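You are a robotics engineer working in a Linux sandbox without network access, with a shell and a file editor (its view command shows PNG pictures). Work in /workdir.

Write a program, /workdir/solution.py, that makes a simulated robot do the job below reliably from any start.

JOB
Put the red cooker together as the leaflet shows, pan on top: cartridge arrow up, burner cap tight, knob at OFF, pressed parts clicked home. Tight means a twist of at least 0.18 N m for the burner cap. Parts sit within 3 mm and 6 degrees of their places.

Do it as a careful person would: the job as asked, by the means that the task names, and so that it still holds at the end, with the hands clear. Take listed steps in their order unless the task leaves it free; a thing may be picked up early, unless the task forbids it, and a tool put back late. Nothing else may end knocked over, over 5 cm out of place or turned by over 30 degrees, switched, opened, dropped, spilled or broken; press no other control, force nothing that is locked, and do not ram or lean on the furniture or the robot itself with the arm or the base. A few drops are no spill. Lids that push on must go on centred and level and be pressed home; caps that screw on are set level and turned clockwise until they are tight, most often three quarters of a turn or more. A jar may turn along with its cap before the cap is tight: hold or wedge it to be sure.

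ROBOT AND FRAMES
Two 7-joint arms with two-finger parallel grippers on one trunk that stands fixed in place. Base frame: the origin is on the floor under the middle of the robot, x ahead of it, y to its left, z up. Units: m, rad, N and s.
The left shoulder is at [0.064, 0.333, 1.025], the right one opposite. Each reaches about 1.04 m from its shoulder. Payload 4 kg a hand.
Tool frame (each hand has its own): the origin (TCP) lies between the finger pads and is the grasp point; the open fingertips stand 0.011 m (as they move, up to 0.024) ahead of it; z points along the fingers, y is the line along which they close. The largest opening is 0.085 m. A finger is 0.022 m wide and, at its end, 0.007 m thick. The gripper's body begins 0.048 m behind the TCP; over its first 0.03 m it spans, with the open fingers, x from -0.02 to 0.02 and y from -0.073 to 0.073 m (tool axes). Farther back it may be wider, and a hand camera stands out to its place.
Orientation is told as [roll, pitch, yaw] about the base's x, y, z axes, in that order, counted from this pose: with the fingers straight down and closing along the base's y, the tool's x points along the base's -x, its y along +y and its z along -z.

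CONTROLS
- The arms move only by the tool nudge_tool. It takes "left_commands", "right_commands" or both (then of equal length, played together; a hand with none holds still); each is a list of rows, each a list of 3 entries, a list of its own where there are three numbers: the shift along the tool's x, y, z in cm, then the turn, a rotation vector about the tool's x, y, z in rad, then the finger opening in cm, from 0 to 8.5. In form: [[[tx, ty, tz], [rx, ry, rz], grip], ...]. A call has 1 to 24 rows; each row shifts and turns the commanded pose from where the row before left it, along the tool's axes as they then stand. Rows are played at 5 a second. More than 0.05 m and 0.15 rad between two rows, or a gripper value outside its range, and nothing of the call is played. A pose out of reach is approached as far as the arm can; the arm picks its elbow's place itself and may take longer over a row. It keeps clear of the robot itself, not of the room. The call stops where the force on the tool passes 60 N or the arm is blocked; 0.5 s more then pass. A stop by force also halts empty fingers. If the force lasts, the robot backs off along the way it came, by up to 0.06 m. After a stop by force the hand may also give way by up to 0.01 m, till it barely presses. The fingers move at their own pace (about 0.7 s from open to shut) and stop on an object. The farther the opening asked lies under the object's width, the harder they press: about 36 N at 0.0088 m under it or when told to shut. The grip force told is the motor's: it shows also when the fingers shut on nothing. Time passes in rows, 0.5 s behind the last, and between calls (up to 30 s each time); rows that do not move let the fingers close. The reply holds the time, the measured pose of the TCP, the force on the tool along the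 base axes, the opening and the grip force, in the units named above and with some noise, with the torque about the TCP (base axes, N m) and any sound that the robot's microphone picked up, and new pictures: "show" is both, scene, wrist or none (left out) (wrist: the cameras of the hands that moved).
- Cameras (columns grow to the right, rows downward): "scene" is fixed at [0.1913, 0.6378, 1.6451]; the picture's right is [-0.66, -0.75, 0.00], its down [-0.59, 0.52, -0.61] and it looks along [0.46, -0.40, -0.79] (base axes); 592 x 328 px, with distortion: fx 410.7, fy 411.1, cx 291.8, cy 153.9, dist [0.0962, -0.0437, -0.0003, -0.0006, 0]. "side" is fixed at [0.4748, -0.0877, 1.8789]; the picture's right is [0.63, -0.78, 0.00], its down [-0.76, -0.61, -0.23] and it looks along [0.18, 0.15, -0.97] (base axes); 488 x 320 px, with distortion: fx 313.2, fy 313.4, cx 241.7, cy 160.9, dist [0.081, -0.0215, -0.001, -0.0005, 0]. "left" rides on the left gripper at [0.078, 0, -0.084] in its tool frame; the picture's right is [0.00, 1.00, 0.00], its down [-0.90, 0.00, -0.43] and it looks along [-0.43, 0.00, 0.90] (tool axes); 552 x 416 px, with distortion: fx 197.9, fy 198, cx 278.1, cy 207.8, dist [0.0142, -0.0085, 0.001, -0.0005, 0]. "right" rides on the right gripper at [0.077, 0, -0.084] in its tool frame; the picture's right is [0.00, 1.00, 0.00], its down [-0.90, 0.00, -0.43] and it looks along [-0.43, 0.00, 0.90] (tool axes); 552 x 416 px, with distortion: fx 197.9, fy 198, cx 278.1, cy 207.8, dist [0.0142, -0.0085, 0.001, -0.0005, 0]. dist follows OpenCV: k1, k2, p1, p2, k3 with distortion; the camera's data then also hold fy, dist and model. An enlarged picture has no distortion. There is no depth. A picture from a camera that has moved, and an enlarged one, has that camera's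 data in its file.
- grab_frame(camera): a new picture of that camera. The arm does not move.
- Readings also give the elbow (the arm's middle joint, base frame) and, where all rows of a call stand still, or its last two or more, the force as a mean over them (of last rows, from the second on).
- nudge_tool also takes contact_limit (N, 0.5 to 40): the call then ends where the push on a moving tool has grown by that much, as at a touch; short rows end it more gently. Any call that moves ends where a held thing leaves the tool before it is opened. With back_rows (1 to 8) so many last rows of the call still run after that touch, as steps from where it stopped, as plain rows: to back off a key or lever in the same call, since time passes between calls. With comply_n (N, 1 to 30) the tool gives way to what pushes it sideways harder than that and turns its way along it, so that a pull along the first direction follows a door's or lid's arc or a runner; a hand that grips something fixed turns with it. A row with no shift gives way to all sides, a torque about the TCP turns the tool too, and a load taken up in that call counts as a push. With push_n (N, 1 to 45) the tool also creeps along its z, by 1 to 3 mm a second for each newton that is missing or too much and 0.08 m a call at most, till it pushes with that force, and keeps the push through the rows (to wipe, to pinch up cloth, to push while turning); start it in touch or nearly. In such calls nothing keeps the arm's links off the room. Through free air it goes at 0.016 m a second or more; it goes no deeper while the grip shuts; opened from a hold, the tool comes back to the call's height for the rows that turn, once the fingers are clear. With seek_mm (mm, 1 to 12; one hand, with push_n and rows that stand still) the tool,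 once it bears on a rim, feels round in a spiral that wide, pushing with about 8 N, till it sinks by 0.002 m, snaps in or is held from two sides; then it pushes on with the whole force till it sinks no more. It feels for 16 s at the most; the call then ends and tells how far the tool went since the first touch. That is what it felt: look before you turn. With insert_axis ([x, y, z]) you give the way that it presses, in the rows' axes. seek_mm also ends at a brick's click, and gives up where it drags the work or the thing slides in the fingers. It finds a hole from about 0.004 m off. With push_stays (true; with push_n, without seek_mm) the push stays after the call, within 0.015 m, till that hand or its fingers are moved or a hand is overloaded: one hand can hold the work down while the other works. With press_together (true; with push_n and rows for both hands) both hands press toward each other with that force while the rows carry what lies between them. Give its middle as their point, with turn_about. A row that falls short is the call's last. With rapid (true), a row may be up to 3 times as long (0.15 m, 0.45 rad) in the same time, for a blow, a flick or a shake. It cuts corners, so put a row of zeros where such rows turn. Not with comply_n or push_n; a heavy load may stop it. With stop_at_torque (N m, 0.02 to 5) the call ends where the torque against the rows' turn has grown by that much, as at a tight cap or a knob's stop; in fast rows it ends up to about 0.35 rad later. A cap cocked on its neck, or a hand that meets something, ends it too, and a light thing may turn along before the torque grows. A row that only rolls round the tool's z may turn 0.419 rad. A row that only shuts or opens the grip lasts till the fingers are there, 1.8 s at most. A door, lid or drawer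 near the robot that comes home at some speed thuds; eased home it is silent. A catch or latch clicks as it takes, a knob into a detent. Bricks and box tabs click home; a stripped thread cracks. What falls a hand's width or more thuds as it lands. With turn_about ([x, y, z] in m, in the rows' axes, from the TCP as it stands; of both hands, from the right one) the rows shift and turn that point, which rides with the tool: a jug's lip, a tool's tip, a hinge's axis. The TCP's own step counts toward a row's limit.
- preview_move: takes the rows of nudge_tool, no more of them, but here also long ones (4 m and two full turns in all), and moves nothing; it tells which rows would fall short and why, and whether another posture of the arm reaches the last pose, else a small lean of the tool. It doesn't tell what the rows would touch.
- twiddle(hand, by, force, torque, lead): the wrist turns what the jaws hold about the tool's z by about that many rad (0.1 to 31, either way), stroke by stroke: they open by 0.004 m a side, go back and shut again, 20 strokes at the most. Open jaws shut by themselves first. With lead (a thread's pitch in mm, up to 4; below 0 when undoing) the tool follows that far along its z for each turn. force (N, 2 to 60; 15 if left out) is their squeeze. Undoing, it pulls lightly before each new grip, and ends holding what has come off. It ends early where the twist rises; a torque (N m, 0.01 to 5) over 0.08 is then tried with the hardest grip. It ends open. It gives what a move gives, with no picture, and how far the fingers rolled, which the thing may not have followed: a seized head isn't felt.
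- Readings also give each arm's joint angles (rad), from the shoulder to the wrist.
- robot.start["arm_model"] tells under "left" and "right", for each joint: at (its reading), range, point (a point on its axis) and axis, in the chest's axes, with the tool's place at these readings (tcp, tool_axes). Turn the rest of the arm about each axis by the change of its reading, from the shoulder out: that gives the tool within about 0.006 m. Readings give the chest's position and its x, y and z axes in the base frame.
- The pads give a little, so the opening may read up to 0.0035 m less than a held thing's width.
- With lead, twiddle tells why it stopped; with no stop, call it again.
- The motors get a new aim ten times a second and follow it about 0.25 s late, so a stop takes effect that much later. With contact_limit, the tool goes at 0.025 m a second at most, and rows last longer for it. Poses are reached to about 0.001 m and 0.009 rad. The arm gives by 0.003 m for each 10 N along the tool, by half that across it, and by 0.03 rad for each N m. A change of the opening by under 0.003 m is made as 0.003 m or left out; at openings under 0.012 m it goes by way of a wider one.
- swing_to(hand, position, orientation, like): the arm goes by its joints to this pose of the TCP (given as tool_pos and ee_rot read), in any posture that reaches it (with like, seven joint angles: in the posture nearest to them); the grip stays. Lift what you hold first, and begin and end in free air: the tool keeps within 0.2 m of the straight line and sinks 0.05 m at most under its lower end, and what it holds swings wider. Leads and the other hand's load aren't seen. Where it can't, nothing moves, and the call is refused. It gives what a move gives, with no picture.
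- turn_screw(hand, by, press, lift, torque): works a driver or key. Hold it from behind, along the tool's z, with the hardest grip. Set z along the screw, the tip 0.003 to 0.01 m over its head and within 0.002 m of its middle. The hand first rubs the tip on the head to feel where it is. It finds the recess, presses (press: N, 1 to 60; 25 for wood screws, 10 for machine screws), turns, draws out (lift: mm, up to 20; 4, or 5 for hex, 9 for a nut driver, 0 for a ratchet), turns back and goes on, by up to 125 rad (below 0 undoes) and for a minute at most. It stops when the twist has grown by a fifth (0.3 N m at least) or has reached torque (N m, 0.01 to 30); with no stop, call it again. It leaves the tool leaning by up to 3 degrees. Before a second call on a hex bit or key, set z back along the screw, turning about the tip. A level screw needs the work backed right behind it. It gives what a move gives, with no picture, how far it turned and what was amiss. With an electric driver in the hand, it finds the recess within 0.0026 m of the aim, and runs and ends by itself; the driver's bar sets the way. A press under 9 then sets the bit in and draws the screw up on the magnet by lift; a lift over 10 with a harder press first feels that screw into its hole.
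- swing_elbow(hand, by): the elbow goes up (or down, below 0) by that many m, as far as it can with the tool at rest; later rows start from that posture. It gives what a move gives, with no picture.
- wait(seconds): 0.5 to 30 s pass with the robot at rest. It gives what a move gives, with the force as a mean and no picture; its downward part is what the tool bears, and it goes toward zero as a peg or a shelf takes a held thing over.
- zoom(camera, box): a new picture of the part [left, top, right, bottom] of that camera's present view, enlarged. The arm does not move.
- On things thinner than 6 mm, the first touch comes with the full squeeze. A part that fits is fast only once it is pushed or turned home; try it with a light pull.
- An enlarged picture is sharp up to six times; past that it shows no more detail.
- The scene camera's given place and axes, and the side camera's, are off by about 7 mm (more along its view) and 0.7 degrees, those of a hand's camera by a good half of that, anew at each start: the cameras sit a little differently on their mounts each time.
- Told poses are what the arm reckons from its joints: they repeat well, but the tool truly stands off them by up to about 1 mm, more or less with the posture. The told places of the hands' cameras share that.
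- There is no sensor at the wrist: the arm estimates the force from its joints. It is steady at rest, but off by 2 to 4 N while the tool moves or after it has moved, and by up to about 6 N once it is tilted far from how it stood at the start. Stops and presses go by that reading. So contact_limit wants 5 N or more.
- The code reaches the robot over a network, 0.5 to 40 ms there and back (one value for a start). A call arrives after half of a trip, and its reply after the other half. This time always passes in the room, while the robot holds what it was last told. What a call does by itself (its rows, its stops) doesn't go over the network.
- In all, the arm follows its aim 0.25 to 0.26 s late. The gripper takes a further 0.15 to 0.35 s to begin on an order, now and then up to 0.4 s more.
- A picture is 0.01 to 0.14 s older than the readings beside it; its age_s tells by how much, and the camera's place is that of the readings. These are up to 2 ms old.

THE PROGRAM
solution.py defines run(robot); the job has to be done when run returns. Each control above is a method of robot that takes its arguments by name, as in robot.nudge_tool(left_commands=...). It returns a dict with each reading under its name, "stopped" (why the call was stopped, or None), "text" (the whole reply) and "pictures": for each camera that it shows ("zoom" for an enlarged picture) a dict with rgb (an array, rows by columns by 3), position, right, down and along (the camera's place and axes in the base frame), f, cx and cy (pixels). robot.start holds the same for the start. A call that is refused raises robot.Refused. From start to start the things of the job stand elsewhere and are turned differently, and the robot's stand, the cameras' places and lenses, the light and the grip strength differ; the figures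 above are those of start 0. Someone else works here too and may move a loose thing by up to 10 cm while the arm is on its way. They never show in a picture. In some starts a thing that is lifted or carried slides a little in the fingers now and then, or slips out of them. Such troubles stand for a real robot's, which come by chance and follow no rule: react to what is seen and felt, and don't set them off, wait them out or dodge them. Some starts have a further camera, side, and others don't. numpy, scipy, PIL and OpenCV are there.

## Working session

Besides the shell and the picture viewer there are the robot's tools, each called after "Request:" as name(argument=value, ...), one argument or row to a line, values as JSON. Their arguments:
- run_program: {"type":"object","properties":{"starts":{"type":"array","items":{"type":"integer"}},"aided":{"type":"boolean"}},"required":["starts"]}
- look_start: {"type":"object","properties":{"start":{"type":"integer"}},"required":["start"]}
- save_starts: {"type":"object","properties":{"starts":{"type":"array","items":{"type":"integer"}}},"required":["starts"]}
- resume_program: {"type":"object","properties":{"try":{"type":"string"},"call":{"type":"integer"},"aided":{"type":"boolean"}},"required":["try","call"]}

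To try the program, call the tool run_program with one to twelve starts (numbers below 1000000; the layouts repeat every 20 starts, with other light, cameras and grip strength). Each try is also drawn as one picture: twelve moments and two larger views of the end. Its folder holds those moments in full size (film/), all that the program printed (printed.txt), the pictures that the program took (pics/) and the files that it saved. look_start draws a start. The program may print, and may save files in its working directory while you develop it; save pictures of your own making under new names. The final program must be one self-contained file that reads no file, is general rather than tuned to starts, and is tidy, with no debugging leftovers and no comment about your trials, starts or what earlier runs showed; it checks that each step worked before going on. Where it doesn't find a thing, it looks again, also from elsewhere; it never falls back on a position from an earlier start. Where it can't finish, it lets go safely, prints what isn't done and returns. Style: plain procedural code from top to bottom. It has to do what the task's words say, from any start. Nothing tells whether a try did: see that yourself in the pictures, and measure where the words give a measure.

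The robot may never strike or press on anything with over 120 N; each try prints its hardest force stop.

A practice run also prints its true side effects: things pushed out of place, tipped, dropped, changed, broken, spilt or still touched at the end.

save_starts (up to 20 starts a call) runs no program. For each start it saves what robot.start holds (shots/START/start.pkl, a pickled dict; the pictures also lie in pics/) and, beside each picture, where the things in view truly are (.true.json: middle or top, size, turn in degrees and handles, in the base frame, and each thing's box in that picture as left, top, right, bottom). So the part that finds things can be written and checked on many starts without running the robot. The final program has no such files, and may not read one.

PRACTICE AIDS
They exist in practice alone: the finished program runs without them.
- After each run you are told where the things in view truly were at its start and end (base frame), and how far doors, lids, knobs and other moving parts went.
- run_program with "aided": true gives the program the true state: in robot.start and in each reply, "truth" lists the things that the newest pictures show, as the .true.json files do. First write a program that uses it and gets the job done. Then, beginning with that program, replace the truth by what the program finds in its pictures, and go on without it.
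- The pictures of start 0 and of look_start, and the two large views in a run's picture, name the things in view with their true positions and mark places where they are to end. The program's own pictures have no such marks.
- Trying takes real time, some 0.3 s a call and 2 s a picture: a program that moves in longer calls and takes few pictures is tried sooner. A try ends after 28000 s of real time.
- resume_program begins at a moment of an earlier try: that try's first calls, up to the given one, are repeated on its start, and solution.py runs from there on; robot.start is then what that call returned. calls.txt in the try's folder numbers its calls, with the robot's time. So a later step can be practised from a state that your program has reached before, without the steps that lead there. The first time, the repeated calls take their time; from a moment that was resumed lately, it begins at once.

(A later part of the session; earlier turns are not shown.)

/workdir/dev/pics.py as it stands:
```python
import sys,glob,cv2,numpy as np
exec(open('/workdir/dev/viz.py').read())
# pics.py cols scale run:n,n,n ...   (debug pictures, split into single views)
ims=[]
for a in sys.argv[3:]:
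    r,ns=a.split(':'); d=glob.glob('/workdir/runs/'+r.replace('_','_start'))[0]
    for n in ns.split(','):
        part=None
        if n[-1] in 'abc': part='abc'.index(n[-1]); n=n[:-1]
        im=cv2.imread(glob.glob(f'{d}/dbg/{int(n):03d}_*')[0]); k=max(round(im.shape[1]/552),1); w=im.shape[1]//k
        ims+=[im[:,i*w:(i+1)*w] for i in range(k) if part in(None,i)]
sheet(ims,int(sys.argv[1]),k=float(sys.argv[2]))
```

Request:
run_program(
  starts=[220,222,223,226,227,229,232,234],
)

```text
start 220: the program ran to its end; ended at 1466 s after 839 calls; force stops 0; side effects: none; picture: runs/025_start220/film.png
truly, at the start (base frame, m): red cooker case middle [0.69, 0.113, 0.794], turned -91.0 degrees; burner drum middle [0.609, 0.588, 0.762], turned -18.0 degrees; square drip plate middle [0.792, 0.514, 0.759], turned 5.0 degrees; pan prong middle [0.823, 0.322, 0.777], turned -91.0 degrees; pan prong middle [0.778, 0.323, 0.777], turned -91.0 degrees; pan prong middle [0.733, 0.323, 0.777], turned -91.0 degrees; pan prong middle [0.688, 0.324, 0.777], turned -91.0 degrees; short orange cartridge middle [0.601, -0.143, 0.786], turned 179.0 degrees; cartridge hood middle [0.779, -0.125, 0.783], turned -97.0 degrees; little custard pan middle [0.716, -0.272, 0.801], turned 179.0 degrees; spark pin middle [0.533, 0.073, 0.758], turned -138.0 degrees; burner cap middle [0.585, 0.455, 0.76], turned -91.0 degrees; pointer knob middle [0.569, 0.38, 0.766], turned -41.0 degrees; lever grip middle [0.493, 0.235, 0.749], turned -134.0 degrees; cooker board middle [0.69, 0.118, 0.763], turned -91.0 degrees
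truly, at the end (base frame, m): red cooker case middle [0.69, 0.113, 0.794], turned -91.0 degrees; burner drum middle [0.692, 0.168, 0.811], turned 116.0 degrees; square drip plate middle [0.693, 0.169, 0.809], turned -1.0 degrees; pan prong middle [0.647, 0.218, 0.83], turned 134.0 degrees; pan prong middle [0.74, 0.215, 0.83], turned 44.0 degrees; pan prong middle [0.646, 0.121, 0.83], turned -136.0 degrees; pan prong middle [0.739, 0.121, 0.83], turned -46.0 degrees; short orange cartridge middle [0.707, 0.018, 0.8], turned 89.0 degrees; cartridge hood middle [0.706, 0.019, 0.823], turned -91.0 degrees; little custard pan middle [0.676, 0.22, 0.899], turned 107.0 degrees; spark pin middle [0.655, 0.169, 0.812], turned 175.0 degrees; burner cap middle [0.691, 0.168, 0.832], turned -88.0 degrees; pointer knob middle [0.612, -0.003, 0.828], turned -91.0 degrees; lever grip middle [0.61, 0.049, 0.826], turned -143.0 degrees
The cooker is put together.
[]

start 222: the program ran to its end; ended at 1190 s after 634 calls; force stops 0; side effects: none; picture: runs/025_start222/film.png
truly, at the start (base frame, m): red cooker case middle [0.695, 0.084, 0.794], turned -90.0 degrees; burner drum middle [0.614, 0.536, 0.765], turned -172.0 degrees; square drip plate middle [0.758, 0.449, 0.759], turned -90.0 degrees; pan prong middle [0.827, 0.294, 0.777], turned -90.0 degrees; pan prong middle [0.782, 0.294, 0.777], turned -90.0 degrees; pan prong middle [0.737, 0.295, 0.777], turned -90.0 degrees; pan prong middle [0.692, 0.295, 0.777], turned -90.0 degrees; short orange cartridge middle [0.608, -0.173, 0.786], turned 180.0 degrees; cartridge hood middle [0.768, -0.157, 0.783], turned 90.0 degrees; little custard pan middle [0.726, -0.406, 0.781], turned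 -5.0 degrees; spark pin middle [0.516, 0.235, 0.75], turned -113.0 degrees; burner cap middle [0.53, 0.452, 0.759], turned 41.0 degrees; pointer knob middle [0.535, 0.333, 0.766], turned -79.0 degrees; lever grip middle [0.522, 0.184, 0.752], turned 89.0 degrees
truly, at the end (base frame, m): red cooker case middle [0.695, 0.084, 0.794], turned -90.0 degrees; burner drum middle [0.695, 0.139, 0.811], turned -139.0 degrees; square drip plate middle [0.696, 0.139, 0.809], turned 0.0 degrees; pan prong middle [0.827, 0.294, 0.777], turned -90.0 degrees; pan prong middle [0.782, 0.294, 0.777], turned -90.0 degrees; pan prong middle [0.737, 0.295, 0.777], turned -90.0 degrees; pan prong middle [0.692, 0.295, 0.777], turned -90.0 degrees; short orange cartridge middle [0.713, -0.011, 0.8], turned 90.0 degrees; cartridge hood middle [0.713, -0.01, 0.823], turned -91.0 degrees; little custard pan middle [0.612, 0.21, 0.839], turned -168.0 degrees; spark pin middle [0.659, 0.139, 0.812], turned -113.0 degrees; burner cap middle [0.696, 0.139, 0.832], turned 130.0 degrees; pointer knob middle [0.618, -0.032, 0.828], turned -91.0 degrees; lever grip middle [0.616, 0.02, 0.826], turned 125.0 degrees
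Not done: prong 1, prong 2, prong 3, prong 4, pan
['prong 1 FAILED', 'prong 2 FAILED', 'prong 3 FAILED', 'prong 4 FAILED', 'pan FAILED']

start 223: the program ran to its end; ended at 1167 s after 633 calls; force stops 0; side effects: none; picture: runs/025_start223/film.png
truly, at the start (base frame, m): red cooker case middle [0.685, 0.075, 0.794], turned -90.0 degrees; burner drum middle [0.531, 0.528, 0.765], turned -173.0 degrees; square drip plate middle [0.725, 0.481, 0.759], turned 102.0 degrees; pan prong middle [0.815, 0.286, 0.777], turned -90.0 degrees; pan prong middle [0.77, 0.286, 0.777], turned -90.0 degrees; pan prong middle [0.725, 0.286, 0.777], turned -90.0 degrees; pan prong middle [0.68, 0.286, 0.777], turned -90.0 degrees; short orange cartridge middle [0.599, -0.183, 0.786], turned 180.0 degrees; cartridge hood middle [0.76, -0.165, 0.783], turned 90.0 degrees; little custard pan middle [0.716, -0.31, 0.801], turned 180.0 degrees; spark pin middle [0.634, 0.341, 0.758], turned -149.0 degrees; burner cap middle [0.551, 0.409, 0.76], turned 11.0 degrees; pointer knob middle [0.56, 0.34, 0.766], turned -40.0 degrees; lever grip middle [0.505, 0.304, 0.749], turned -66.0 degrees; cooker board middle [0.685, 0.08, 0.763], turned -90.0 degrees
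truly, at the end (base frame, m): red cooker case middle [0.685, 0.075, 0.794], turned -90.0 degrees; burner drum middle [0.685, 0.13, 0.811], turned 162.0 degrees; square drip plate middle [0.685, 0.129, 0.809], turned 0.0 degrees; pan prong middle [0.638, 0.175, 0.83], turned 135.0 degrees; pan prong middle [0.733, 0.176, 0.83], turned 45.0 degrees; pan prong middle [0.638, 0.081, 0.83], turned -135.0 degrees; pan prong middle [0.733, 0.081, 0.83], turned -44.0 degrees; short orange cartridge middle [0.703, -0.02, 0.8], turned 90.0 degrees; cartridge hood middle [0.703, -0.02, 0.823], turned -90.0 degrees; little custard pan middle [0.665, 0.18, 0.899], turned 111.0 degrees; spark pin middle [0.648, 0.13, 0.812], turned -57.0 degrees; burner cap middle [0.684, 0.13, 0.832], turned 143.0 degrees; pointer knob middle [0.608, -0.042, 0.828], turned -89.0 degrees; lever grip middle [0.606, 0.01, 0.826], turned 73.0 degrees
The cooker is put together.
[]

start 226: the program ran to its end; ended at 1445 s after 801 calls; force stops 0; side effects: none; picture: runs/025_start226/film.png
truly, at the start (base frame, m): red cooker case middle [0.691, 0.08, 0.794], turned -91.0 degrees; burner drum middle [0.521, 0.566, 0.759], turned 30.0 degrees; square drip plate middle [0.771, 0.514, 0.759], turned -158.0 degrees; pan prong middle [0.823, 0.29, 0.777], turned -91.0 degrees; pan prong middle [0.778, 0.29, 0.777], turned -91.0 degrees; pan prong middle [0.733, 0.291, 0.777], turned -91.0 degrees; pan prong middle [0.688, 0.291, 0.777], turned -91.0 degrees; short orange cartridge middle [0.603, -0.177, 0.786], turned 179.0 degrees; cartridge hood middle [0.764, -0.161, 0.783], turned 89.0 degrees; little custard pan middle [0.756, -0.374, 0.801], turned -73.0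 degrees; spark pin middle [0.846, 0.268, 0.758], turned 144.0 degrees; burner cap middle [0.584, 0.421, 0.76], turned -91.0 degrees; pointer knob middle [0.512, 0.235, 0.76], turned -148.0 degrees; lever grip middle [0.516, 0.081, 0.749], turned -91.0 degrees; cooker board middle [0.691, 0.085, 0.763], turned -91.0 degrees
truly, at the end (base frame, m): red cooker case middle [0.691, 0.08, 0.794], turned -90.0 degrees; burner drum middle [0.691, 0.135, 0.811], turned -120.0 degrees; square drip plate middle [0.69, 0.135, 0.809], turned 0.0 degrees; pan prong middle [0.643, 0.183, 0.83], turned 135.0 degrees; pan prong middle [0.738, 0.181, 0.83], turned 45.0 degrees; pan prong middle [0.643, 0.088, 0.83], turned -135.0 degrees; pan prong middle [0.737, 0.087, 0.83], turned -46.0 degrees; short orange cartridge middle [0.709, -0.015, 0.8], turned 90.0 degrees; cartridge hood middle [0.707, -0.016, 0.823], turned -90.0 degrees; little custard pan middle [0.681, 0.187, 0.899], turned 102.0 degrees; spark pin middle [0.655, 0.135, 0.812], turned 11.0 degrees; burner cap middle [0.691, 0.135, 0.832], turned -42.0 degrees; pointer knob middle [0.613, -0.037, 0.828], turned -90.0 degrees; lever grip middle [0.611, 0.015, 0.826], turned 173.0 degrees
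The cooker is put together.
[]

start 227: the program ran to its end; ended at 1712 s after 1014 calls; force stops 0; side effects: none; picture: runs/025_start227/film.png
truly, at the start (base frame, m): red cooker case middle [0.689, 0.042, 0.794], turned -90.0 degrees; burner drum middle [0.565, 0.499, 0.765], turned 64.0 degrees; square drip plate middle [0.766, 0.458, 0.759], turned -144.0 degrees; pan prong middle [0.818, 0.253, 0.777], turned -90.0 degrees; pan prong middle [0.773, 0.253, 0.777], turned -90.0 degrees; pan prong middle [0.728, 0.253, 0.777], turned -90.0 degrees; pan prong middle [0.683, 0.253, 0.777], turned -90.0 degrees; short orange cartridge middle [0.604, -0.216, 0.786], turned -180.0 degrees; cartridge hood middle [0.762, -0.215, 0.783], turned 71.0 degrees; little custard pan middle [0.737, -0.401, 0.801], turned 15.0 degrees; spark pin middle [0.624, 0.269, 0.758], turned -91.0 degrees; burner cap middle [0.534, 0.383, 0.76], turned 39.0 degrees; pointer knob middle [0.489, 0.247, 0.756], turned 97.0 degrees; lever grip middle [0.645, 0.231, 0.761], turned 155.0 degrees; cooker board middle [0.689, 0.047, 0.763], turned -90.0 degrees
truly, at the end (base frame, m): red cooker case middle [0.687, 0.04, 0.794], turned -90.0 degrees; burner drum middle [0.686, 0.095, 0.811], turned 20.0 degrees; square drip plate middle [0.685, 0.095, 0.809], turned -89.0 degrees; pan prong middle [0.638, 0.141, 0.83], turned 135.0 degrees; pan prong middle [0.732, 0.142, 0.83], turned 46.0 degrees; pan prong middle [0.638, 0.047, 0.83], turned -135.0 degrees; pan prong middle [0.734, 0.047, 0.83], turned -44.0 degrees; short orange cartridge middle [0.704, -0.055, 0.8], turned 90.0 degrees; cartridge hood middle [0.704, -0.055, 0.823], turned -89.0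 degrees; little custard pan middle [0.667, 0.144, 0.899], turned 111.0 degrees; spark pin middle [0.65, 0.095, 0.812], turned -124.0 degrees; burner cap middle [0.687, 0.095, 0.832], turned 7.0 degrees; pointer knob middle [0.611, -0.078, 0.828], turned -89.0 degrees; lever grip middle [0.609, -0.026, 0.826], turned -120.0 degrees
The cooker is put together.
[]

start 229: the program ran to its end; ended at 2643 s after 1684 calls; force stops 0; side effects: none; picture: runs/025_start229/film.png
truly, at the start (base frame, m): red cooker case middle [0.677, 0.125, 0.794], turned -89.0 degrees; burner drum middle [0.554, 0.6, 0.761], turned 3.0 degrees; square drip plate middle [0.733, 0.491, 0.759], turned -89.0 degrees; pan prong middle [0.804, 0.338, 0.777], turned -89.0 degrees; pan prong middle [0.759, 0.337, 0.777], turned -89.0 degrees; pan prong middle [0.714, 0.336, 0.777], turned -89.0 degrees; pan prong middle [0.669, 0.336, 0.777], turned -89.0 degrees; short orange cartridge middle [0.595, -0.134, 0.786], turned -179.0 degrees; cartridge hood middle [0.755, -0.114, 0.783], turned 91.0 degrees; little custard pan middle [0.766, -0.315, 0.801], turned -158.0 degrees; spark pin middle [0.69, 0.337, 0.758], turned 151.0 degrees; burner cap middle [0.511, 0.458, 0.76], turned -105.0 degrees; pointer knob middle [0.581, 0.392, 0.766], turned 47.0 degrees; lever grip middle [0.558, 0.338, 0.761], turned 71.0 degrees; cooker board middle [0.677, 0.13, 0.763], turned -89.0 degrees
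truly, at the end (base frame, m): red cooker case middle [0.677, 0.125, 0.794], turned -89.0 degrees; burner drum middle [0.677, 0.179, 0.811], turned 140.0 degrees; square drip plate middle [0.74, 0.524, 0.759], turned -94.0 degrees; pan prong middle [0.65, 0.228, 0.794], turned 157.0 degrees; pan prong middle [0.733, 0.212, 0.803], turned 75.0 degrees; pan prong middle [0.631, 0.134, 0.817], turned -134.0 degrees; pan prong middle [0.722, 0.135, 0.817], turned -44.0 degrees; short orange cartridge middle [0.697, 0.03, 0.8], turned 91.0 degrees; cartridge hood middle [0.696, 0.032, 0.823], turned -89.0 degrees; little custard pan middle [0.58, 0.214, 0.829], turned -168.0 degrees; spark pin middle [0.64, 0.18, 0.812], turned 92.0 degrees; burner cap middle [0.676, 0.18, 0.832], turned -41.0 degrees; pointer knob middle [0.601, 0.007, 0.828], turned -89.0 degrees; lever grip middle [0.599, 0.059, 0.826], turned -172.0 degrees
Not done: plate, prong 1, prong 2, prong 3, prong 4, pan
['plate FAILED', 'prong 1 FAILED', 'prong 2 FAILED', 'prong 3 FAILED', 'prong 4 FAILED', 'pan FAILED']

start 232: the program ran to its end; ended at 1117 s after 611 calls; force stops 0; side effects: none; picture: runs/025_start232/film.png
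truly, at the start (base frame, m): red cooker case middle [0.695, 0.085, 0.794], turned -90.0 degrees; burner drum middle [0.541, 0.539, 0.765], turned -87.0 degrees; square drip plate middle [0.741, 0.495, 0.759], turned -8.0 degrees; pan prong middle [0.826, 0.295, 0.777], turned -90.0 degrees; pan prong middle [0.781, 0.295, 0.777], turned -90.0 degrees; pan prong middle [0.736, 0.296, 0.777], turned -90.0 degrees; pan prong middle [0.691, 0.296, 0.777], turned -90.0 degrees; short orange cartridge middle [0.608, -0.172, 0.786], turned 180.0 degrees; cartridge hood middle [0.768, -0.156, 0.783], turned 90.0 degrees; little custard pan middle [0.652, -0.365, 0.801], turned -147.0 degrees; spark pin middle [0.504, 0.098, 0.746], turned -20.0 degrees; burner cap middle [0.558, 0.457, 0.76], turned -34.0 degrees; pointer knob middle [0.495, 0.325, 0.756], turned -87.0 degrees; lever grip middle [0.851, 0.303, 0.761], turned 161.0 degrees; cooker board middle [0.695, 0.09, 0.763], turned -90.0 degrees
truly, at the end (base frame, m): red cooker case middle [0.695, 0.085, 0.794], turned -90.0 degrees; burner drum middle [0.696, 0.14, 0.811], turned -133.0 degrees; square drip plate middle [0.696, 0.14, 0.809], turned 0.0 degrees; pan prong middle [0.649, 0.187, 0.83], turned 135.0 degrees; pan prong middle [0.744, 0.187, 0.83], turned 45.0 degrees; pan prong middle [0.648, 0.092, 0.83], turned -136.0 degrees; pan prong middle [0.744, 0.092, 0.83], turned -45.0 degrees; short orange cartridge middle [0.713, -0.01, 0.8], turned 90.0 degrees; cartridge hood middle [0.712, -0.01, 0.823], turned -91.0 degrees; little custard pan middle [0.67, 0.188, 0.899], turned 118.0 degrees; spark pin middle [0.659, 0.14, 0.812], turned -134.0 degrees; burner cap middle [0.695, 0.14, 0.832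], turned 112.0 degrees; pointer knob middle [0.617, -0.032, 0.828], turned -90.0 degrees; lever grip middle [0.616, 0.02, 0.826], turned 169.0 degrees
The cooker is put together.
[]

start 234: the program ran to its end; ended at 1113 s after 614 calls; force stops 0; side effects: none; picture: runs/025_start234/film.png
truly, at the start (base frame, m): red cooker case middle [0.685, 0.075, 0.794], turned -90.0 degrees; burner drum middle [0.561, 0.501, 0.765], turned -123.0 degrees; square drip plate middle [0.728, 0.487, 0.759], turned -167.0 degrees; pan prong middle [0.815, 0.286, 0.777], turned -90.0 degrees; pan prong middle [0.77, 0.286, 0.777], turned -90.0 degrees; pan prong middle [0.725, 0.286, 0.777], turned -90.0 degrees; pan prong middle [0.68, 0.286, 0.777], turned -90.0 degrees; short orange cartridge middle [0.599, -0.183, 0.786], turned 180.0 degrees; cartridge hood middle [0.76, -0.165, 0.783], turned 90.0 degrees; little custard pan middle [0.693, -0.412, 0.783], turned 171.0 degrees; spark pin middle [0.502, 0.206, 0.746], turned 171.0 degrees; burner cap middle [0.575, 0.415, 0.76], turned -90.0 degrees; pointer knob middle [0.507, 0.334, 0.76], turned 101.0 degrees; lever grip middle [0.497, -0.008, 0.749], turned 178.0 degrees; cooker board middle [0.685, 0.08, 0.763], turned -90.0 degrees
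truly, at the end (base frame, m): red cooker case middle [0.685, 0.075, 0.794], turned -90.0 degrees; burner drum middle [0.686, 0.13, 0.811], turned 24.0 degrees; square drip plate middle [0.684, 0.129, 0.809], turned 180.0 degrees; pan prong middle [0.637, 0.176, 0.83], turned 135.0 degrees; pan prong middle [0.732, 0.176, 0.83], turned 45.0 degrees; pan prong middle [0.636, 0.081, 0.83], turned -135.0 degrees; pan prong middle [0.731, 0.081, 0.83], turned -45.0 degrees; short orange cartridge middle [0.702, -0.02, 0.8], turned 90.0 degrees; cartridge hood middle [0.702, -0.019, 0.823], turned -90.0 degrees; little custard pan middle [0.665, 0.181, 0.899], turned 111.0 degrees; spark pin middle [0.649, 0.13, 0.812], turned -33.0 degrees; burner cap middle [0.685, 0.13, 0.832], turned -95.0 degrees; pointer knob middle [0.608, -0.042, 0.828], turned -90.0 degrees; lever grip middle [0.606, 0.01, 0.826], turned -133.0 degrees
The cooker is put together.
[]
```

```bash
cd /workdir
dev/sm 025 220 223 226 232 234 227
```

```text
## 025_start220
   191 case True moved 0.1 0.0 -0.2 0.0 0.0 0.1 to [690. 112.7 751.8] 0.32 pic 22
   317 hold prong 4 True w 65.1 shift [ 0.1 0.2 -7.1] turn [1.4 4.4 0.5] 0.41 0.42 0.70 0.73 0.73 pic 45
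   401 best hood 706.8 19.4 792.2 0.2 0.1 -0.9 |case 17.9 -94.0 40.8 0.2 0.1 -0.1 0.70 0.67 2s pic 59
   419 hold lever True w 17.5 shift [2.7 0.2 3.5] turn [ 0. -0.2 -0.2] 0.05 0.05 0.64 0.68 0.66 pic 62
   495 home? knob True [0.9 2.7 0.4]
   511 hold pan True w 5.5 shift [-6.7 0.4 -0.3] turn [-2.4 1.1 1.1] 0.10 0.17 0.35 0.44 0.32 pic 77
   530 best pan 691.4 167.4 850.2 -0.2 0.2 110.0 |case 1.0 53.8 98.6 -0.2 0.2 110.5 0.40 2s pic 80
   535 spot pan 683.9 326.8 780.4 -17.1 22.6 -125.5 0.19 4s
   562 spot pan 701.7 212.5 834.7 -15.5 29.1 -134.3 0.4 16s
   575 hold pan True w 4.3 shift [-3.9 0.2 -1. ] turn [-1.6 0.3 0.6] 0.30 0.41 0.34 0.59 0.35 pic 82
   593 best pan 692.2 166.5 850.1 0.1 0.7 111.2 |case 1.1 53.8 98.8 0.1 0.7 112.0 0.40 1s pic 85
   597 spot pan 796.8 236.9 811.3 -3.8 0.6 178.8 0.2 3s
   624 spot pan 691.1 167.1 850.2 -0.6 -0.9 -128.7 0.36 17s
   638 hold pan True w 5.1 shift [-4.2 0.2 -1.1] turn [-1.4 -0. 0.5] 0.33 0.46 0.58 0.27 0.59 pic 87
   643 case True moved -0.1 -0.4 -0.2 -0.0 -0.0 -0.1 to [690.2 112.2 751. ] 0.33 pic 89
   656 best pan 691.9 166.0 850.1 -0.3 0.4 109.7 |case 0.8 53.8 99.1 -0.3 0.4 110.5 0.39 1s pic 90
   660 spot pan 706.8 235.9 780.5 -8.0 -31.3 62.2 0.2 3s
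   687 spot pan 691.1 166.9 849.6 -0.4 -0.3 -129.1 0.35 14s
   691 best pan 692.2 167.1 849.8 -0.0 0.4 -139.1 |case 1.1 54.9 98.8 -0.0 0.4 -138.2 0.47 2s pic 91
   718 best pan 691.3 166.0 850.0 -0.3 0.7 110.8 |case 0.9 54.1 98.9 -0.2 0.7 111.9 0.40 1s pic 95
   722 spot pan 676.7 264.4 828.2 -12.0 33.5 -63.6 0.27 3s
   749 spot pan 641.9 127.5 832.5 7.8 33.8 110.6 0.33 14s
   753 best pan 636.3 121.1 834.0 9.4 33.5 111.1 |case -53.2 8.2 82.9 9.4 33.5 112.2 0.23 1s pic 96
   780 spot pan 650.4 169.5 847.4 13.0 -36.5 163.8 0.27 11s
   807 spot pan 650.8 139.8 852.0 -32.0 40.3 96.8 0.42 15s
   821 hold pan True w 3.5 shift [-0.1 0.3 4.6] turn [-1.6 1.7 -0.2] 0.30 0.28 0.49 0.49 0.28 pic 98
   826 case True moved 1.0 0.3 0.3 -0.0 0.0 -0.2 to [690.3 112.1 751.4] 0.31 pic 100
   839 END real 1803 cpu 247 mem 308
    pin:r35 drum:l0 cap:l0 plat:l0 p1:l10 p2:l0 p3:l10 p4:l13 cart:r75 hood:r12 leve:r55> leve:l12 knob:l12 pan:r30 pan:l15 pan:l15 pan:l0 pan:l0
## 025_start223
   116 took drum False w 68.3 t=230
   121 best drum 575.3 496.5 782.6 110.6 -63.5 -103.2 |case -110.1 422.2 30.4 110.6 -63.5 -103.2 0.16 0s pic 11
   125 spot drum 579.2 498.4 751.6 -0.7 0.7 -9.6 0.73 1s
   233 hold plate True w 10.8 shift [0.1 0.1 6.4] turn [-0.1 -4.6 -0. ] 0.43 0.68 0.68 0.52 0.36 pic 26
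   234 case True moved -0.2 -0.1 0.1 -0.0 0.0 -0.1 to [684.7 74.7 751.9] 0.31 pic 27
   438 best hood 740.7 -165.2 751.5 0.1 -0.0 -90.1 |case 54.6 -240.6 -0.8 0.1 -0.0 -90.4 0.84 0.80 1s pic 63
   466 best hood 703.4 -19.7 792.1 0.3 -0.2 -0.1 |case 18.3 -94.9 40.4 0.3 -0.2 -0.5 0.80 0.80 1s pic 67
   472 PLAN lever None 5s
   472 RAKE lever ('right', 'cost 3.2', '495.2 303.2 765.8 -180.0 26.0 -180.0', '495.2 273.2 765.8 -180.0 26.0 -180.0') 1s
   555 NOTE sought lever 0.9 [0. 1.]
   596 home? knob True [0.6 2.6 0.8]
   612 hold pan True w 5.3 shift [-2.8 1.7 1.4] turn [-1.5 0.4 -1.8] 0.27 0.55 0.55 0.55 0.43 pic 89
   633 END real 1414 cpu 146 mem 293
    pin:l70> pin:r15 drum:l0 drum:l0 cap:l0 plat:l0 p1:l10 p2:l0 p3:l10 p4:l13 cart:r75 hood:r12> hood:r12 leve:l90> leve:l45> leve:l0 knob:l12 pan:r15
## 025_start226
   47 spot pin 733.3 -379.4 746.2 179.4 -84.8 -11.0 0.34 5s
   52 best pin 782.3 -351.8 758.2 20.2 -80.4 13.8 |case 94.9 -431.7 6.2 20.3 -80.4 14.2 0.21 0.26 0s pic 1
   56 spot pin 747.3 -317.6 758.4 64.0 -89.4 70.0 0.4 1s
   61 best pin 749.2 -369.9 754.8 -158.0 -89.6 3.2 |case 62.0 -450.0 2.8 -156.0 -89.6 1.5 0.22 0.16 0s pic 2
   87 spot pin 835.3 251.9 757.1 1.0 -88.2 -126.6 0.66 4s
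   91 PLAN pin None 5s
   91 RAKE pin ('left', 'cost 7.6', '848.2 268.1 778.9 180.0 -13.0 -0.6', '847.8 228.1 778.9 180.0 -13.0 -0.6') 1s
   113 took pin False w 32.8 t=203
   118 PLAN pin None 5s
   118 RAKE pin ('left', 'cost 4.7', '846.6 236.5 778.5 180.0 -13.0 -15.6', '838.6 207.6 778.5 180.0 -13.0 -15.6') 0s
   133 PLAN pin None 5s
   133 RAKE pin ('left', 'cost 5.9', '842.1 217.8 778.7 180.0 -13.0 -15.6', '834.1 188.9 778.7 180.0 -13.0 -15.6') 0s
   149 best pin 859.2 142.8 749.7 176.3 -80.2 41.4 |case 168.3 63.4 -2.1 176.3 -80.2 41.8 0.10 0.10 0s pic 7
   153 spot pin 882.2 138.9 746.3 155.9 -88.9 84.8 0.79 1s
   157 PLAN pin None 4s
   157 RAKE pin ('left', 'cost 4.0', '884.5 157.0 766.7 180.0 -26.0 -0.6', '884.8 187.0 766.7 180.0 -26.0 -0.6') 0s
   333 case False moved 0.0 0.0 0.0 0.0 0.0 0.0 to [691.3 79.4 752.5] 0.24 pic 33
   337 spot case 642.7 127.2 753.5 -1.4 -0.7 -90.4 0.3 2s
   337 FIND CASE True 642.5 128.4 752.5 -0.0 -0.0 -90.5
   343 case False moved 0.0 0.0 0.0 0.0 0.0 0.0 to [642.5 128.4 752.5] 0.13 pic 35
   371 case False moved 0.0 0.0 0.0 0.0 0.0 0.0 to [642.5 128.4 752.5] 0.14 pic 40
   376 spot case 747.4 124.0 751.4 -2.4 2.3 85.0 0.17 3s
   376 FIND CASE False 642.5 128.4 752.5 -0.0 -0.0 -90.5
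   402 case False moved 0.0 0.0 0.0 0.0 0.0 0.0 to [642.5 128.4 752.5] 0.13 pic 45
   407 spot case 692.1 79.4 752.0 -0.0 -0.1 -0.3 0.25 4s
   407 FIND CASE True 691.8 79.6 752.4 0.0 0.0 -0.3
   647 best hood 706.2 -15.1 791.8 0.0 -0.3 -0.4 |case 16.9 -95.3 40.5 0.0 -0.3 -0.0 0.67 0.65 1s pic 87
   756 {cl40} F [-4.5 -3. 2.3] w 10.1 | heard: snap row 11 : TOUCH
   780 hold pan True w 5.6 shift [ 6.9 0. -2.3] turn [-1. 0.2 2.2] 0.35 0.41 0.59 0.46 0.59 pic 108
   801 END real 1721 cpu 195 mem 333
    pin:l110> pin:l110> pin:l45 drum:l0 cap:l0 plat:l0 plat:l0 plat:l0 p1:l10 p2:l0 p3:l10 p4:l13 cart:r75 hood:r12> hood:r12 leve:l90> leve:l45> leve:l0 knob:r12 pan:r30
## 025_start227
   47 spot pan 723.4 309.6 795.6 29.3 8.3 120.0 0.26 61s
   210 case False moved 0.0 0.0 0.0 0.0 0.0 0.0 to [688.9 40.5 753.4] 0.22 pic 25
   214 spot case 688.1 159.2 752.0 0.2 0.5 -179.5 0.21 2s
   214 FIND CASE True 687.7 159.7 753.1 0.0 -0.0 -179.4
   219 case False moved 0.0 0.0 0.0 0.0 0.0 0.0 to [687.7 159.7 753.1] 0.12 pic 27
   248 case False moved 0.0 0.0 0.0 0.0 0.0 0.0 to [687.7 159.7 753.1] 0.13 pic 32
   252 spot case 689.9 40.2 751.9 -0.3 -0.4 0.3 0.3 2s
   252 FIND CASE True 689.4 40.5 753.0 -0.0 0.0 0.4
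   257 case False moved 0.0 0.0 0.0 0.0 0.0 0.0 to [689.4 40.5 753. ] 0.26 pic 34
   284 hold plate True w 10.8 shift [ 0.2 -0. 6. ] turn [ 0.1 -4.7 0.2] 0.49 0.66 0.66 0.52 0.32 pic 38
   285 case False moved 0.0 0.0 0.0 0.0 0.0 0.0 to [689.4 40.5 753. ] 0.30 pic 39
   290 spot case 686.2 151.5 753.5 -2.1 5.2 -174.4 0.2 2s
   290 FIND CASE True 683.3 150.8 752.9 0.0 -0.0 -173.9
   294 hold plate True w 10.8 shift [-0.7 -0.3 4.9] turn [-0. -3.4 -0.1] 0.49 0.65 0.72 0.72 0.31 pic 40
   295 case False moved 0.0 0.0 0.0 0.0 0.0 0.0 to [683.3 150.8 752.9] 0.16 pic 41
   324 case False moved 0.0 0.0 0.0 0.0 0.0 0.0 to [683.3 150.8 752.9] 0.17 pic 46
   329 spot case 690.3 41.1 752.5 0.2 -0.4 0.8 0.23 4s
   329 FIND CASE True 689.8 40.8 752.7 0.0 -0.0 0.6
   333 hold plate True w 10.8 shift [-0. -0.3 6.5] turn [-0.2 -5. -0.1] 0.48 0.66 0.66 0.30 0.28 pic 47
   334 case False moved 0.0 0.0 0.0 0.0 0.0 0.0 to [689.8 40.8 752.7] 0.26 pic 48
   363 case True moved -0.9 0.3 -0.2 0.0 0.0 -0.1 to [688.9 41.1 752.6] 0.34 pic 53
   433 NOTE sought prong 2 2.4 [-2.3 -1.8]
   442 home? prong 2 False [ 3.6 -1.4 0.4]
   462 NOTE sought prong 2 -1.6 [-3. -1.2]
   471 home? prong 2 False [ 2.9 -1.9 0.4]
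   491 NOTE sought prong 2 -1.1 [-2.3 -1. ]
   500 home? prong 2 False [ 2.8 -1.6 0.7]
   519 NOTE sought prong 2 -1.3 [-2.1 -1. ]
   528 home? prong 2 True [ 2.5 -1.9 1.1]
   656 NOTE sought hood 0.9 [1.9 2.4]
   665 best hood 708.3 -51.0 791.6 0.7 0.2 0.5 |case 19.8 -91.9 40.4 0.7 0.2 -0.5 0.77 0.77 1s pic 105
   665 home? hood False [2.8 0.6 0.7]
   684 NOTE sought hood 1.7 [ 2.3 -4. ]
   693 best hood 708.2 -61.3 791.8 -3.9 -3.2 0.9 |case 20.5 -101.4 40.6 -3.9 -3.2 0.4 0.75 0.73 1s pic 110
   693 home? hood False [5.8 1.3 5. ]
   720 best hood 705.3 -53.6 792.3 0.1 0.2 0.7 |case 17.5 -94.5 41.6 0.1 0.2 0.1 0.81 0.80 1s pic 115
   720 home? hood True [0.5 2.2 0.2]
   733 {cl8} F [-1.1 1.6 3. ] w 35.7 | row 4 : TOUCH
   791 NOTE sought lever 2.9 [2.5 1.7]
   801 home? lever False [2.6 2. 2. ]
   808 {cl14} F [ 0.2 2.4 -8. ] w 18.0 | row 5 : TOUCH
   809 hold lever True w 18.0 shift [ 0.3 0.1 -5.6] turn [ -0.2 -31.6 0.2] 0.57 0.60 0.68 0.67 0.48 pic 129
   811 hold lever True w 18.0 shift [1.2 0.1 3.2] turn [ 0.1 -6.1 0.1] 0.26 0.45 0.61 0.61 0.62 pic 130
   824 home? lever True [1.4 3. 1.6]
   885 home? knob False [0.6 4.1 0.5]
   894 {'stop_at_torque': 0.5} F [ 2.2 1.1 -0.7] w 9.9 |
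   897 {cl40} F [ 1. -0.2 0.2] w 9.9 | row 11 : TOUCH
   906 home? knob False [0.7 4.4 0.7]
   913 {cl14} F [-0.4 0.4 -7.7] w 9.9 | row 4 : TOUCH
   924 home? knob True [1.5 3.5 0.5]
   951 spot pan 684.7 -416.2 751.5 -0.4 0.1 15.1 0.62 16s
   966 hold pan True w 5.1 shift [-2.1 0.2 1.7] turn [-1.7 0.4 1. ] 0.25 0.46 0.44 0.45 0.32 pic 148
   985 home? pan False [2.9 2. 4.2]
   995 hold pan True w 4.5 shift [0. 0. 1.1] turn [-3.1 -0.3 0.6] 0.34 0.58 0.58 0.58 0.38 pic 153
   1014 END real 2132 cpu 223 mem 292
    pin:l90> pin:l35 drum:l0 cap:l0 plat:l0 plat:l0 plat:l0 plat:l0 plat:l0 p1:l10 p2:l0 p2:l0 p2:l0 p2:l0 p3:l10 p4:l13 cart:r75 hood:r0 hood:r12 hood:r12 leve:l90> leve:l45> leve:l0 leve:l0 knob:r45> knob:l12 knob:r12 knob:r12 pan:r15 pan:l0
## 025_start232
   211 case True moved -0.0 0.4 0.4 0.0 -0.0 0.0 to [695. 84.9 752.4] 0.35 pic 25
   436 best hood 712.2 -9.6 792.0 0.3 0.2 -0.6 |case 17.4 -94.9 40.2 0.3 0.2 -0.4 0.67 0.64 1s pic 65
   592 hold pan True w 6.0 shift [-5.3 -0.2 -0.8] turn [-2.2 0.8 1.3] 0.27 0.35 0.24 0.29 0.49 pic 89
   610 best pan 696.4 140.3 849.7 -0.3 -0.0 110.0 |case 1.5 54.6 97.8 -0.3 -0.0 109.9 0.45 1s pic 92
   611 END real 1388 cpu 138 mem 303
    pin:l90> pin:l45 drum:l0 cap:l0 plat:l0 p1:l10 p2:l0 p3:l10 p4:l13 cart:r75 hood:r12> hood:r12 leve:l90> leve:l45> leve:l0 knob:r45> knob:l12 pan:r30
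## 025_start234
   119 {} F [2.2 1.6 1. ] w 40.4 | heard: thud row 11 : the held thing left the tool; the commanded pose is now the measured one
   119 TRAVEL FAILED left 684.6 129.5 878.5 -180.0 -0.3 -30.0
   119 hold drum False w 40.4 shift [0. 0. 0.] turn [0. 0. 0.] 0.60 0.60 0.60 0.60 0.60 pic False
   120 LOST drum
   265 NOTE sought prong 1 2.5 [-1.4 -1.3]
   274 home? prong 1 True [ 1.9 -0.2 0.5]
   299 NOTE sought prong 2 -1.0 [-1.5 -0.8]
   308 home? prong 2 True [ 2.1 -0.8 0.4]
   415 best hood 760.4 -164.7 751.9 -0.1 -0.1 -179.9 |case 74.8 -239.5 -0.2 -0.1 -0.1 -179.9 0.68 0.65 1s pic 60
   466 best hood 702.3 -19.1 792.6 0.2 0.0 -0.3 |case 18.0 -94.3 41.1 0.2 0.0 -0.2 0.69 0.65 2s pic 67
   515 best lever 695.4 -300.4 751.6 -0.3 0.1 78.5 |case 9.3 -375.5 -0.4 -0.3 0.1 78.5 0.46 0.36 0s pic 75
   542 home? lever True [2.1 1.3 1.2]
   593 hold pan True w 5.2 shift [-4.9 1.4 2.2] turn [-2.5 1.9 -2.3] 0.30 0.44 0.56 0.34 0.57 pic 88
   613 case True moved -1.2 -2.1 -0.9 0.0 -0.0 -0.3 to [683.6 73.2 750.8] 0.57 pic 92
   614 END real 1442 cpu 134 mem 293
    pin:l90> pin:l45 drum:l0 drum:l0 cap:l0 plat:l0 p1:l10 p2:l0 p3:l10 p4:l13 cart:r75 hood:r12> hood:r12 leve:r90> leve:r45> leve:r0 knob:r12 pan:r15
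```

```bash
cd /workdir && python3 dev/pics.py 3 0.9 025_232:87,89,92 025_220:80a && dev/lg 025_232 575 700
```

```text
 575 best knob 617.2 -31.6 816.0 -0.6 -0.1 179.5 |case -78.0 -117.0 63.4 -0.6 -0.1 179.9 0.61 0.49 2s pic 86
 575 case True moved -0.6 -0.3 -0.3 0.0 -0.0 -0.1 to [695.3 84.7 752.3] 0.50 pic 87
 575 home? knob True [0.3 1.7 0.6]
 575 ===== knob True call 575 t=1043 real 1323
 581 best pan 697.4 -335.1 752.2 -0.6 0.0 -147.3 |case 5.1 -419.8 -0.0 -0.6 0.0 -146.8 0.75 1s pic 88
 581 PLAN pan ('right', 'seat', 'cost 1.6', 'tilt 30', 'w 5/21/21', 'lean 30') 0s
 590 took pan True w 6.0 t=1075
 591 {cl14} F [-0.8 -0.3 -2.7] w 6.0 | 
 592 hold pan True w 6.0 shift [-5.3 -0.2 -0.8] turn [-2.2 0.8 1.3] 0.27 0.35 0.24 0.29 0.49 pic 89
 597 hold pan True w 6.0 shift [-0.1 -0. 0.4] turn [-0.4 0.1 -0. ] 0.41 0.42 0.20 0.23 0.25 pic 90
 598 case True moved -0.4 1.0 -0.4 -0.0 0.0 0.5 to [694.9 85.7 751.9] 0.39 pic 91
 600 {cl6} F [ 0. -0.2 -0.1] w 6.0 | row 8 : TOUCH
 600 NOTE touch pan -0.2
 600 NOTE fastened pan None -0.2
 610 best pan 696.4 140.3 849.7 -0.3 -0.0 110.0 |case 1.5 54.6 97.8 -0.3 -0.0 109.9 0.45 1s pic 92
 610 case True moved 0.4 -1.0 -0.0 -0.0 0.0 -0.3 to [695.3 84.6 751.9] 0.62 pic 93
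 610 home? pan True [ 0.6 -0.1 0.4]
 610 ===== pan True call 610 t=1109 real 1383
 611 END real 1388 cpu 138 mem 303
```

View /workdir/v/a.jpg

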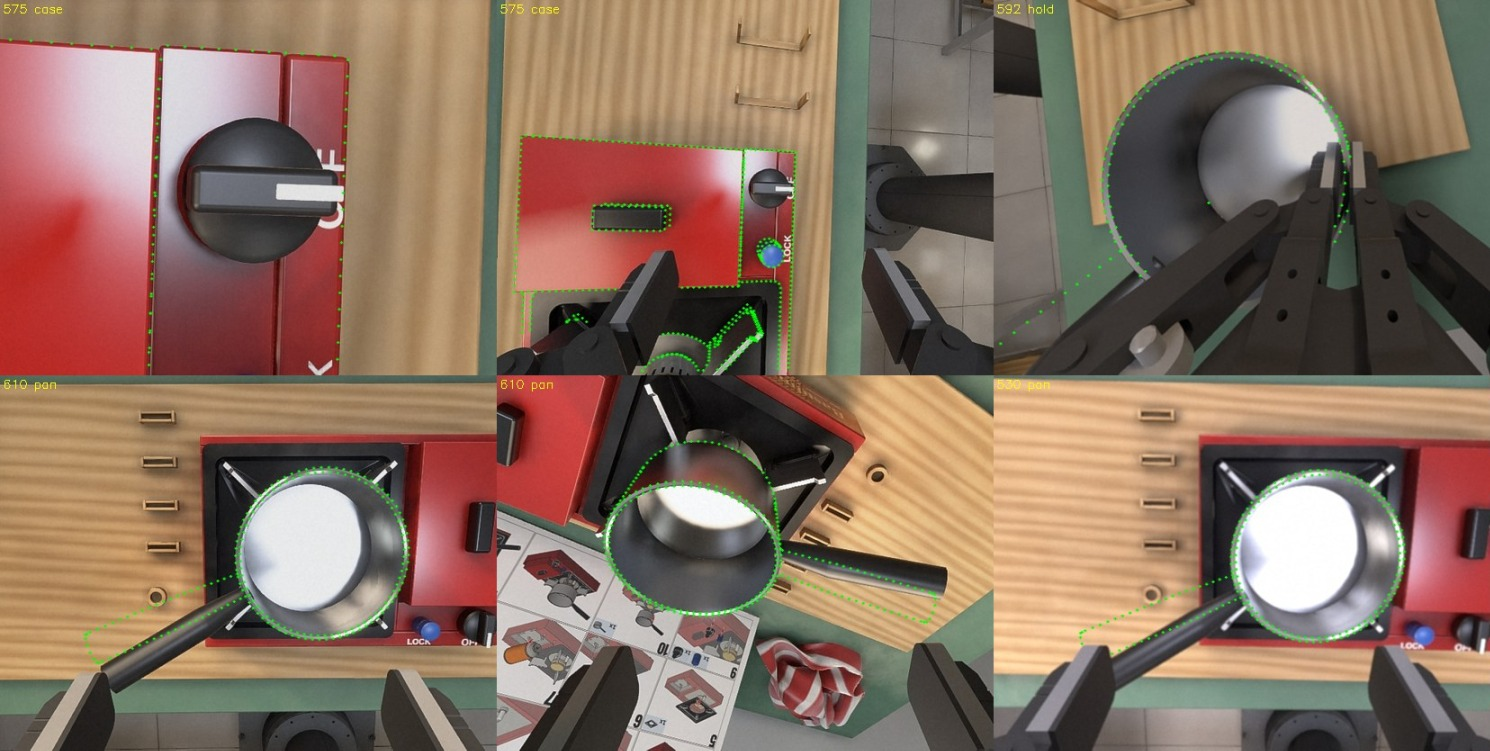

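```bash
cd /workdir && dev/sm 025 222 229 | cut -c1-150 | awk 'NR<=32 || (NR>=33 && /##/) {print; if(/229/) f=1; next} f && n++<40' ; python3 dev/pics.py 3 0.9 025_227:25,39 025_226:33
```

```text
## 025_start222
   47 spot pan 738.3 286.0 786.9 -23.0 31.2 51.0 0.31 61s
   122 hold cap True w 55.5 shift [-3.7 0.6 12.1] turn [-0.2 5.4 0.4] 0.41 0.37 0.64 0.60 0.60 pic 14
   208 case False moved 0.0 0.0 0.0 0.0 0.0 0.0 to [695.5 84.3 751.5] 0.21 pic 25
   212 spot case 696.8 81.7 750.1 -2.5 -1.4 -0.5 0.21 3s
   212 FIND CASE True 695.7 84.5 751.3 0.0 -0.0 -0.3
   216 hold plate True w 10.8 shift [-0. -0. 2.4] turn [-0. -1.6 0.1] 0.66 0.68 0.68 0.49 0.68 pic 26
   217 case False moved 0.0 0.0 0.0 0.0 0.0 0.0 to [695.7 84.5 751.3] 0.21 pic 27
   247 case True moved -0.1 0.2 0.6 -0.0 0.0 -0.2 to [695.6 84.7 752. ] 0.32 pic 32
   265 PLAN prong 1 None 0s
   265 RAKE prong 1 None 0s
   265 ===== prong 1 False call 265 t=572 real 865
   270 PLAN prong 2 None 0s
   270 RAKE prong 2 None 0s
   270 ===== prong 2 False call 270 t=581 real 873
   275 PLAN prong 3 None 0s
   275 RAKE prong 3 None 0s
   275 ===== prong 3 False call 275 t=591 real 882
   280 PLAN prong 4 None 0s
   280 RAKE prong 4 None 0s
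   280 ===== prong 4 False call 280 t=599 real 889
   318 best hood 768.1 -156.3 751.1 -0.0 -0.2 179.7 |case 74.0 -240.2 -1.0 -0.0 -0.2 -180.0 0.70 0.66 0s pic 45
   371 best hood 712.9 -9.7 792.2 0.2 -0.1 -1.0 |case 18.1 -94.9 40.6 0.2 -0.1 -0.5 0.67 0.66 1s pic 52
   414 hold lever True w 17.6 shift [-0.1 0.1 0.6] turn [ 0.4 -3.4 0.1] 0.46 0.51 0.51 0.51 0.51 pic 58
   469 best pan 791.9 294.0 788.8 -34.6 -6.2 120.1 |case 95.0 209.5 37.1 -34.6 -6.2 120.4 0.09 3s pic 69
   473 spot pan 803.9 242.0 788.1 27.0 24.7 -170.9 0.16 3s
   500 spot pan 653.1 -403.0 766.9 12.5 32.7 5.1 0.64 17s
   516 hold pan True w 6.0 shift [-7.6 -0.1 -0.9] turn [-0. -0.5 1. ] 0.13 0.35 0.51 0.48 0.34 pic 71
   526 {cl6} F [-2.3 -1.7 -0.8] w 5.6 |
   536 best pan 680.6 233.9 833.0 18.4 27.6 -99.3 |case -16.2 149.9 81.4 18.4 27.6 -98.7 0.21 1s pic 74
   540 spot pan 721.5 290.9 750.5 -4.5 -0.9 -118.3 0.22 3s
   567 spot pan 735.7 48.2 884.3 32.1 29.5 142.6 0.33 19s
## 025_start229
   52 PLAN pin None 6s
   52 RAKE pin ('left', 'cost 10.3', '689.8 335.6 776.8 -180.0 0.0 0.7', '689.1 395.6 776.8 -180.0 0.0 0.7') 1s
   211 case False moved 0.0 0.0 0.0 0.0 0.0 0.0 to [676.5 123.9 751.7] 0.25 pic 24
   216 spot case 731.3 198.9 758.4 -2.1 -6.0 98.8 0.2 2s
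   216 FIND CASE True 733.0 195.4 751.6 -0.0 0.0 98.3
   221 case False moved 0.0 0.0 0.0 0.0 0.0 0.0 to [733. 195.4 751.6] 0.11 pic 26
   247 case False moved 0.0 0.0 0.0 0.0 0.0 0.0 to [733. 195.4 751.6] 0.11 pic 31
   251 spot case 676.6 123.4 751.1 0.0 -0.0 0.6 0.26 2s
   251 FIND CASE True 676.5 123.4 751.5 -0.0 0.0 0.6
   257 case False moved 0.0 0.0 0.0 0.0 0.0 0.0 to [676.5 123.4 751.5] 0.27 pic 33
   288 case False moved 0.0 0.0 0.0 0.0 0.0 0.0 to [676.5 123.4 751.5] 0.24 pic 38
   293 spot case 730.0 189.4 750.3 -0.6 1.5 103.4 0.21 3s
   293 FIND CASE True 728.9 190.0 751.6 -0.0 0.0 101.9
   298 case False moved 0.0 0.0 0.0 0.0 0.0 0.0 to [728.9 190. 751.6] 0.18 pic 40
   327 case False moved 0.0 0.0 0.0 0.0 0.0 0.0 to [728.9 190. 751.6] 0.17 pic 45
   331 spot case 677.4 123.4 752.0 -0.4 -0.7 0.6 0.27 3s
   331 FIND CASE True 676.6 123.7 751.6 -0.0 -0.0 0.7
   336 case False moved 0.0 0.0 0.0 0.0 0.0 0.0 to [676.6 123.7 751.6] 0.25 pic 47
   364 case False moved 0.0 0.0 0.0 0.0 0.0 0.0 to [676.6 123.7 751.6] 0.28 pic 52
   368 spot case 622.2 183.5 751.0 2.7 -1.6 -87.7 0.27 2s
   368 FIND CASE True 619.6 186.5 751.5 -0.0 -0.0 -89.5
   374 case False moved 0.0 0.0 0.0 0.0 0.0 0.0 to [619.6 186.5 751.5] 0.09 pic 54
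   404 case False moved 0.0 0.0 0.0 0.0 0.0 0.0 to [619.6 186.5 751.5] 0.09 pic 59
   408 spot case 730.3 180.0 750.9 0.6 -0.5 91.0 0.33 3s
   408 FIND CASE True 730.8 179.3 751.5 -0.0 -0.0 90.8
   413 case False moved 0.0 0.0 0.0 0.0 0.0 0.0 to [730.8 179.3 751.5] 0.14 pic 61
   440 case False moved 0.0 0.0 0.0 0.0 0.0 0.0 to [730.8 179.3 751.5] 0.14 pic 66
   444 spot case 676.4 124.0 751.7 0.1 0.2 0.6 0.24 4s
   444 FIND CASE True 676.7 124.0 751.5 0.0 0.0 0.7
   449 case False moved 0.0 0.0 0.0 0.0 0.0 0.0 to [676.7 124. 751.5] 0.28 pic 68
   474 case False moved 0.0 0.0 0.0 0.0 0.0 0.0 to [676.7 124. 751.5] 0.30 pic 73
   478 spot case 669.6 237.8 751.3 0.1 3.0 -173.5 0.23 3s
   478 FIND CASE True 668.6 234.5 751.5 -0.0 0.0 -172.5
   483 case False moved 0.0 0.0 0.0 0.0 0.0 0.0 to [668.6 234.5 751.5] 0.16 pic 75
   511 case False moved 0.0 0.0 0.0 0.0 0.0 0.0 to [668.6 234.5 751.5] 0.19 pic 80
   515 spot case 677.0 123.5 752.8 -0.3 -0.8 0.9 0.25 4s
   515 FIND CASE True 676.6 124.0 751.5 0.0 -0.0 0.9
   520 case False moved 0.0 0.0 0.0 0.0 0.0 0.0 to [676.6 124. 751.5] 0.28 pic 82
   551 case False moved 0.0 0.0 0.0 0.0 0.0 0.0 to [676.6 124. 751.5] 0.25 pic 87
   556 spot case 730.7 189.9 748.6 -0.7 0.6 103.3 0.21 4s
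```

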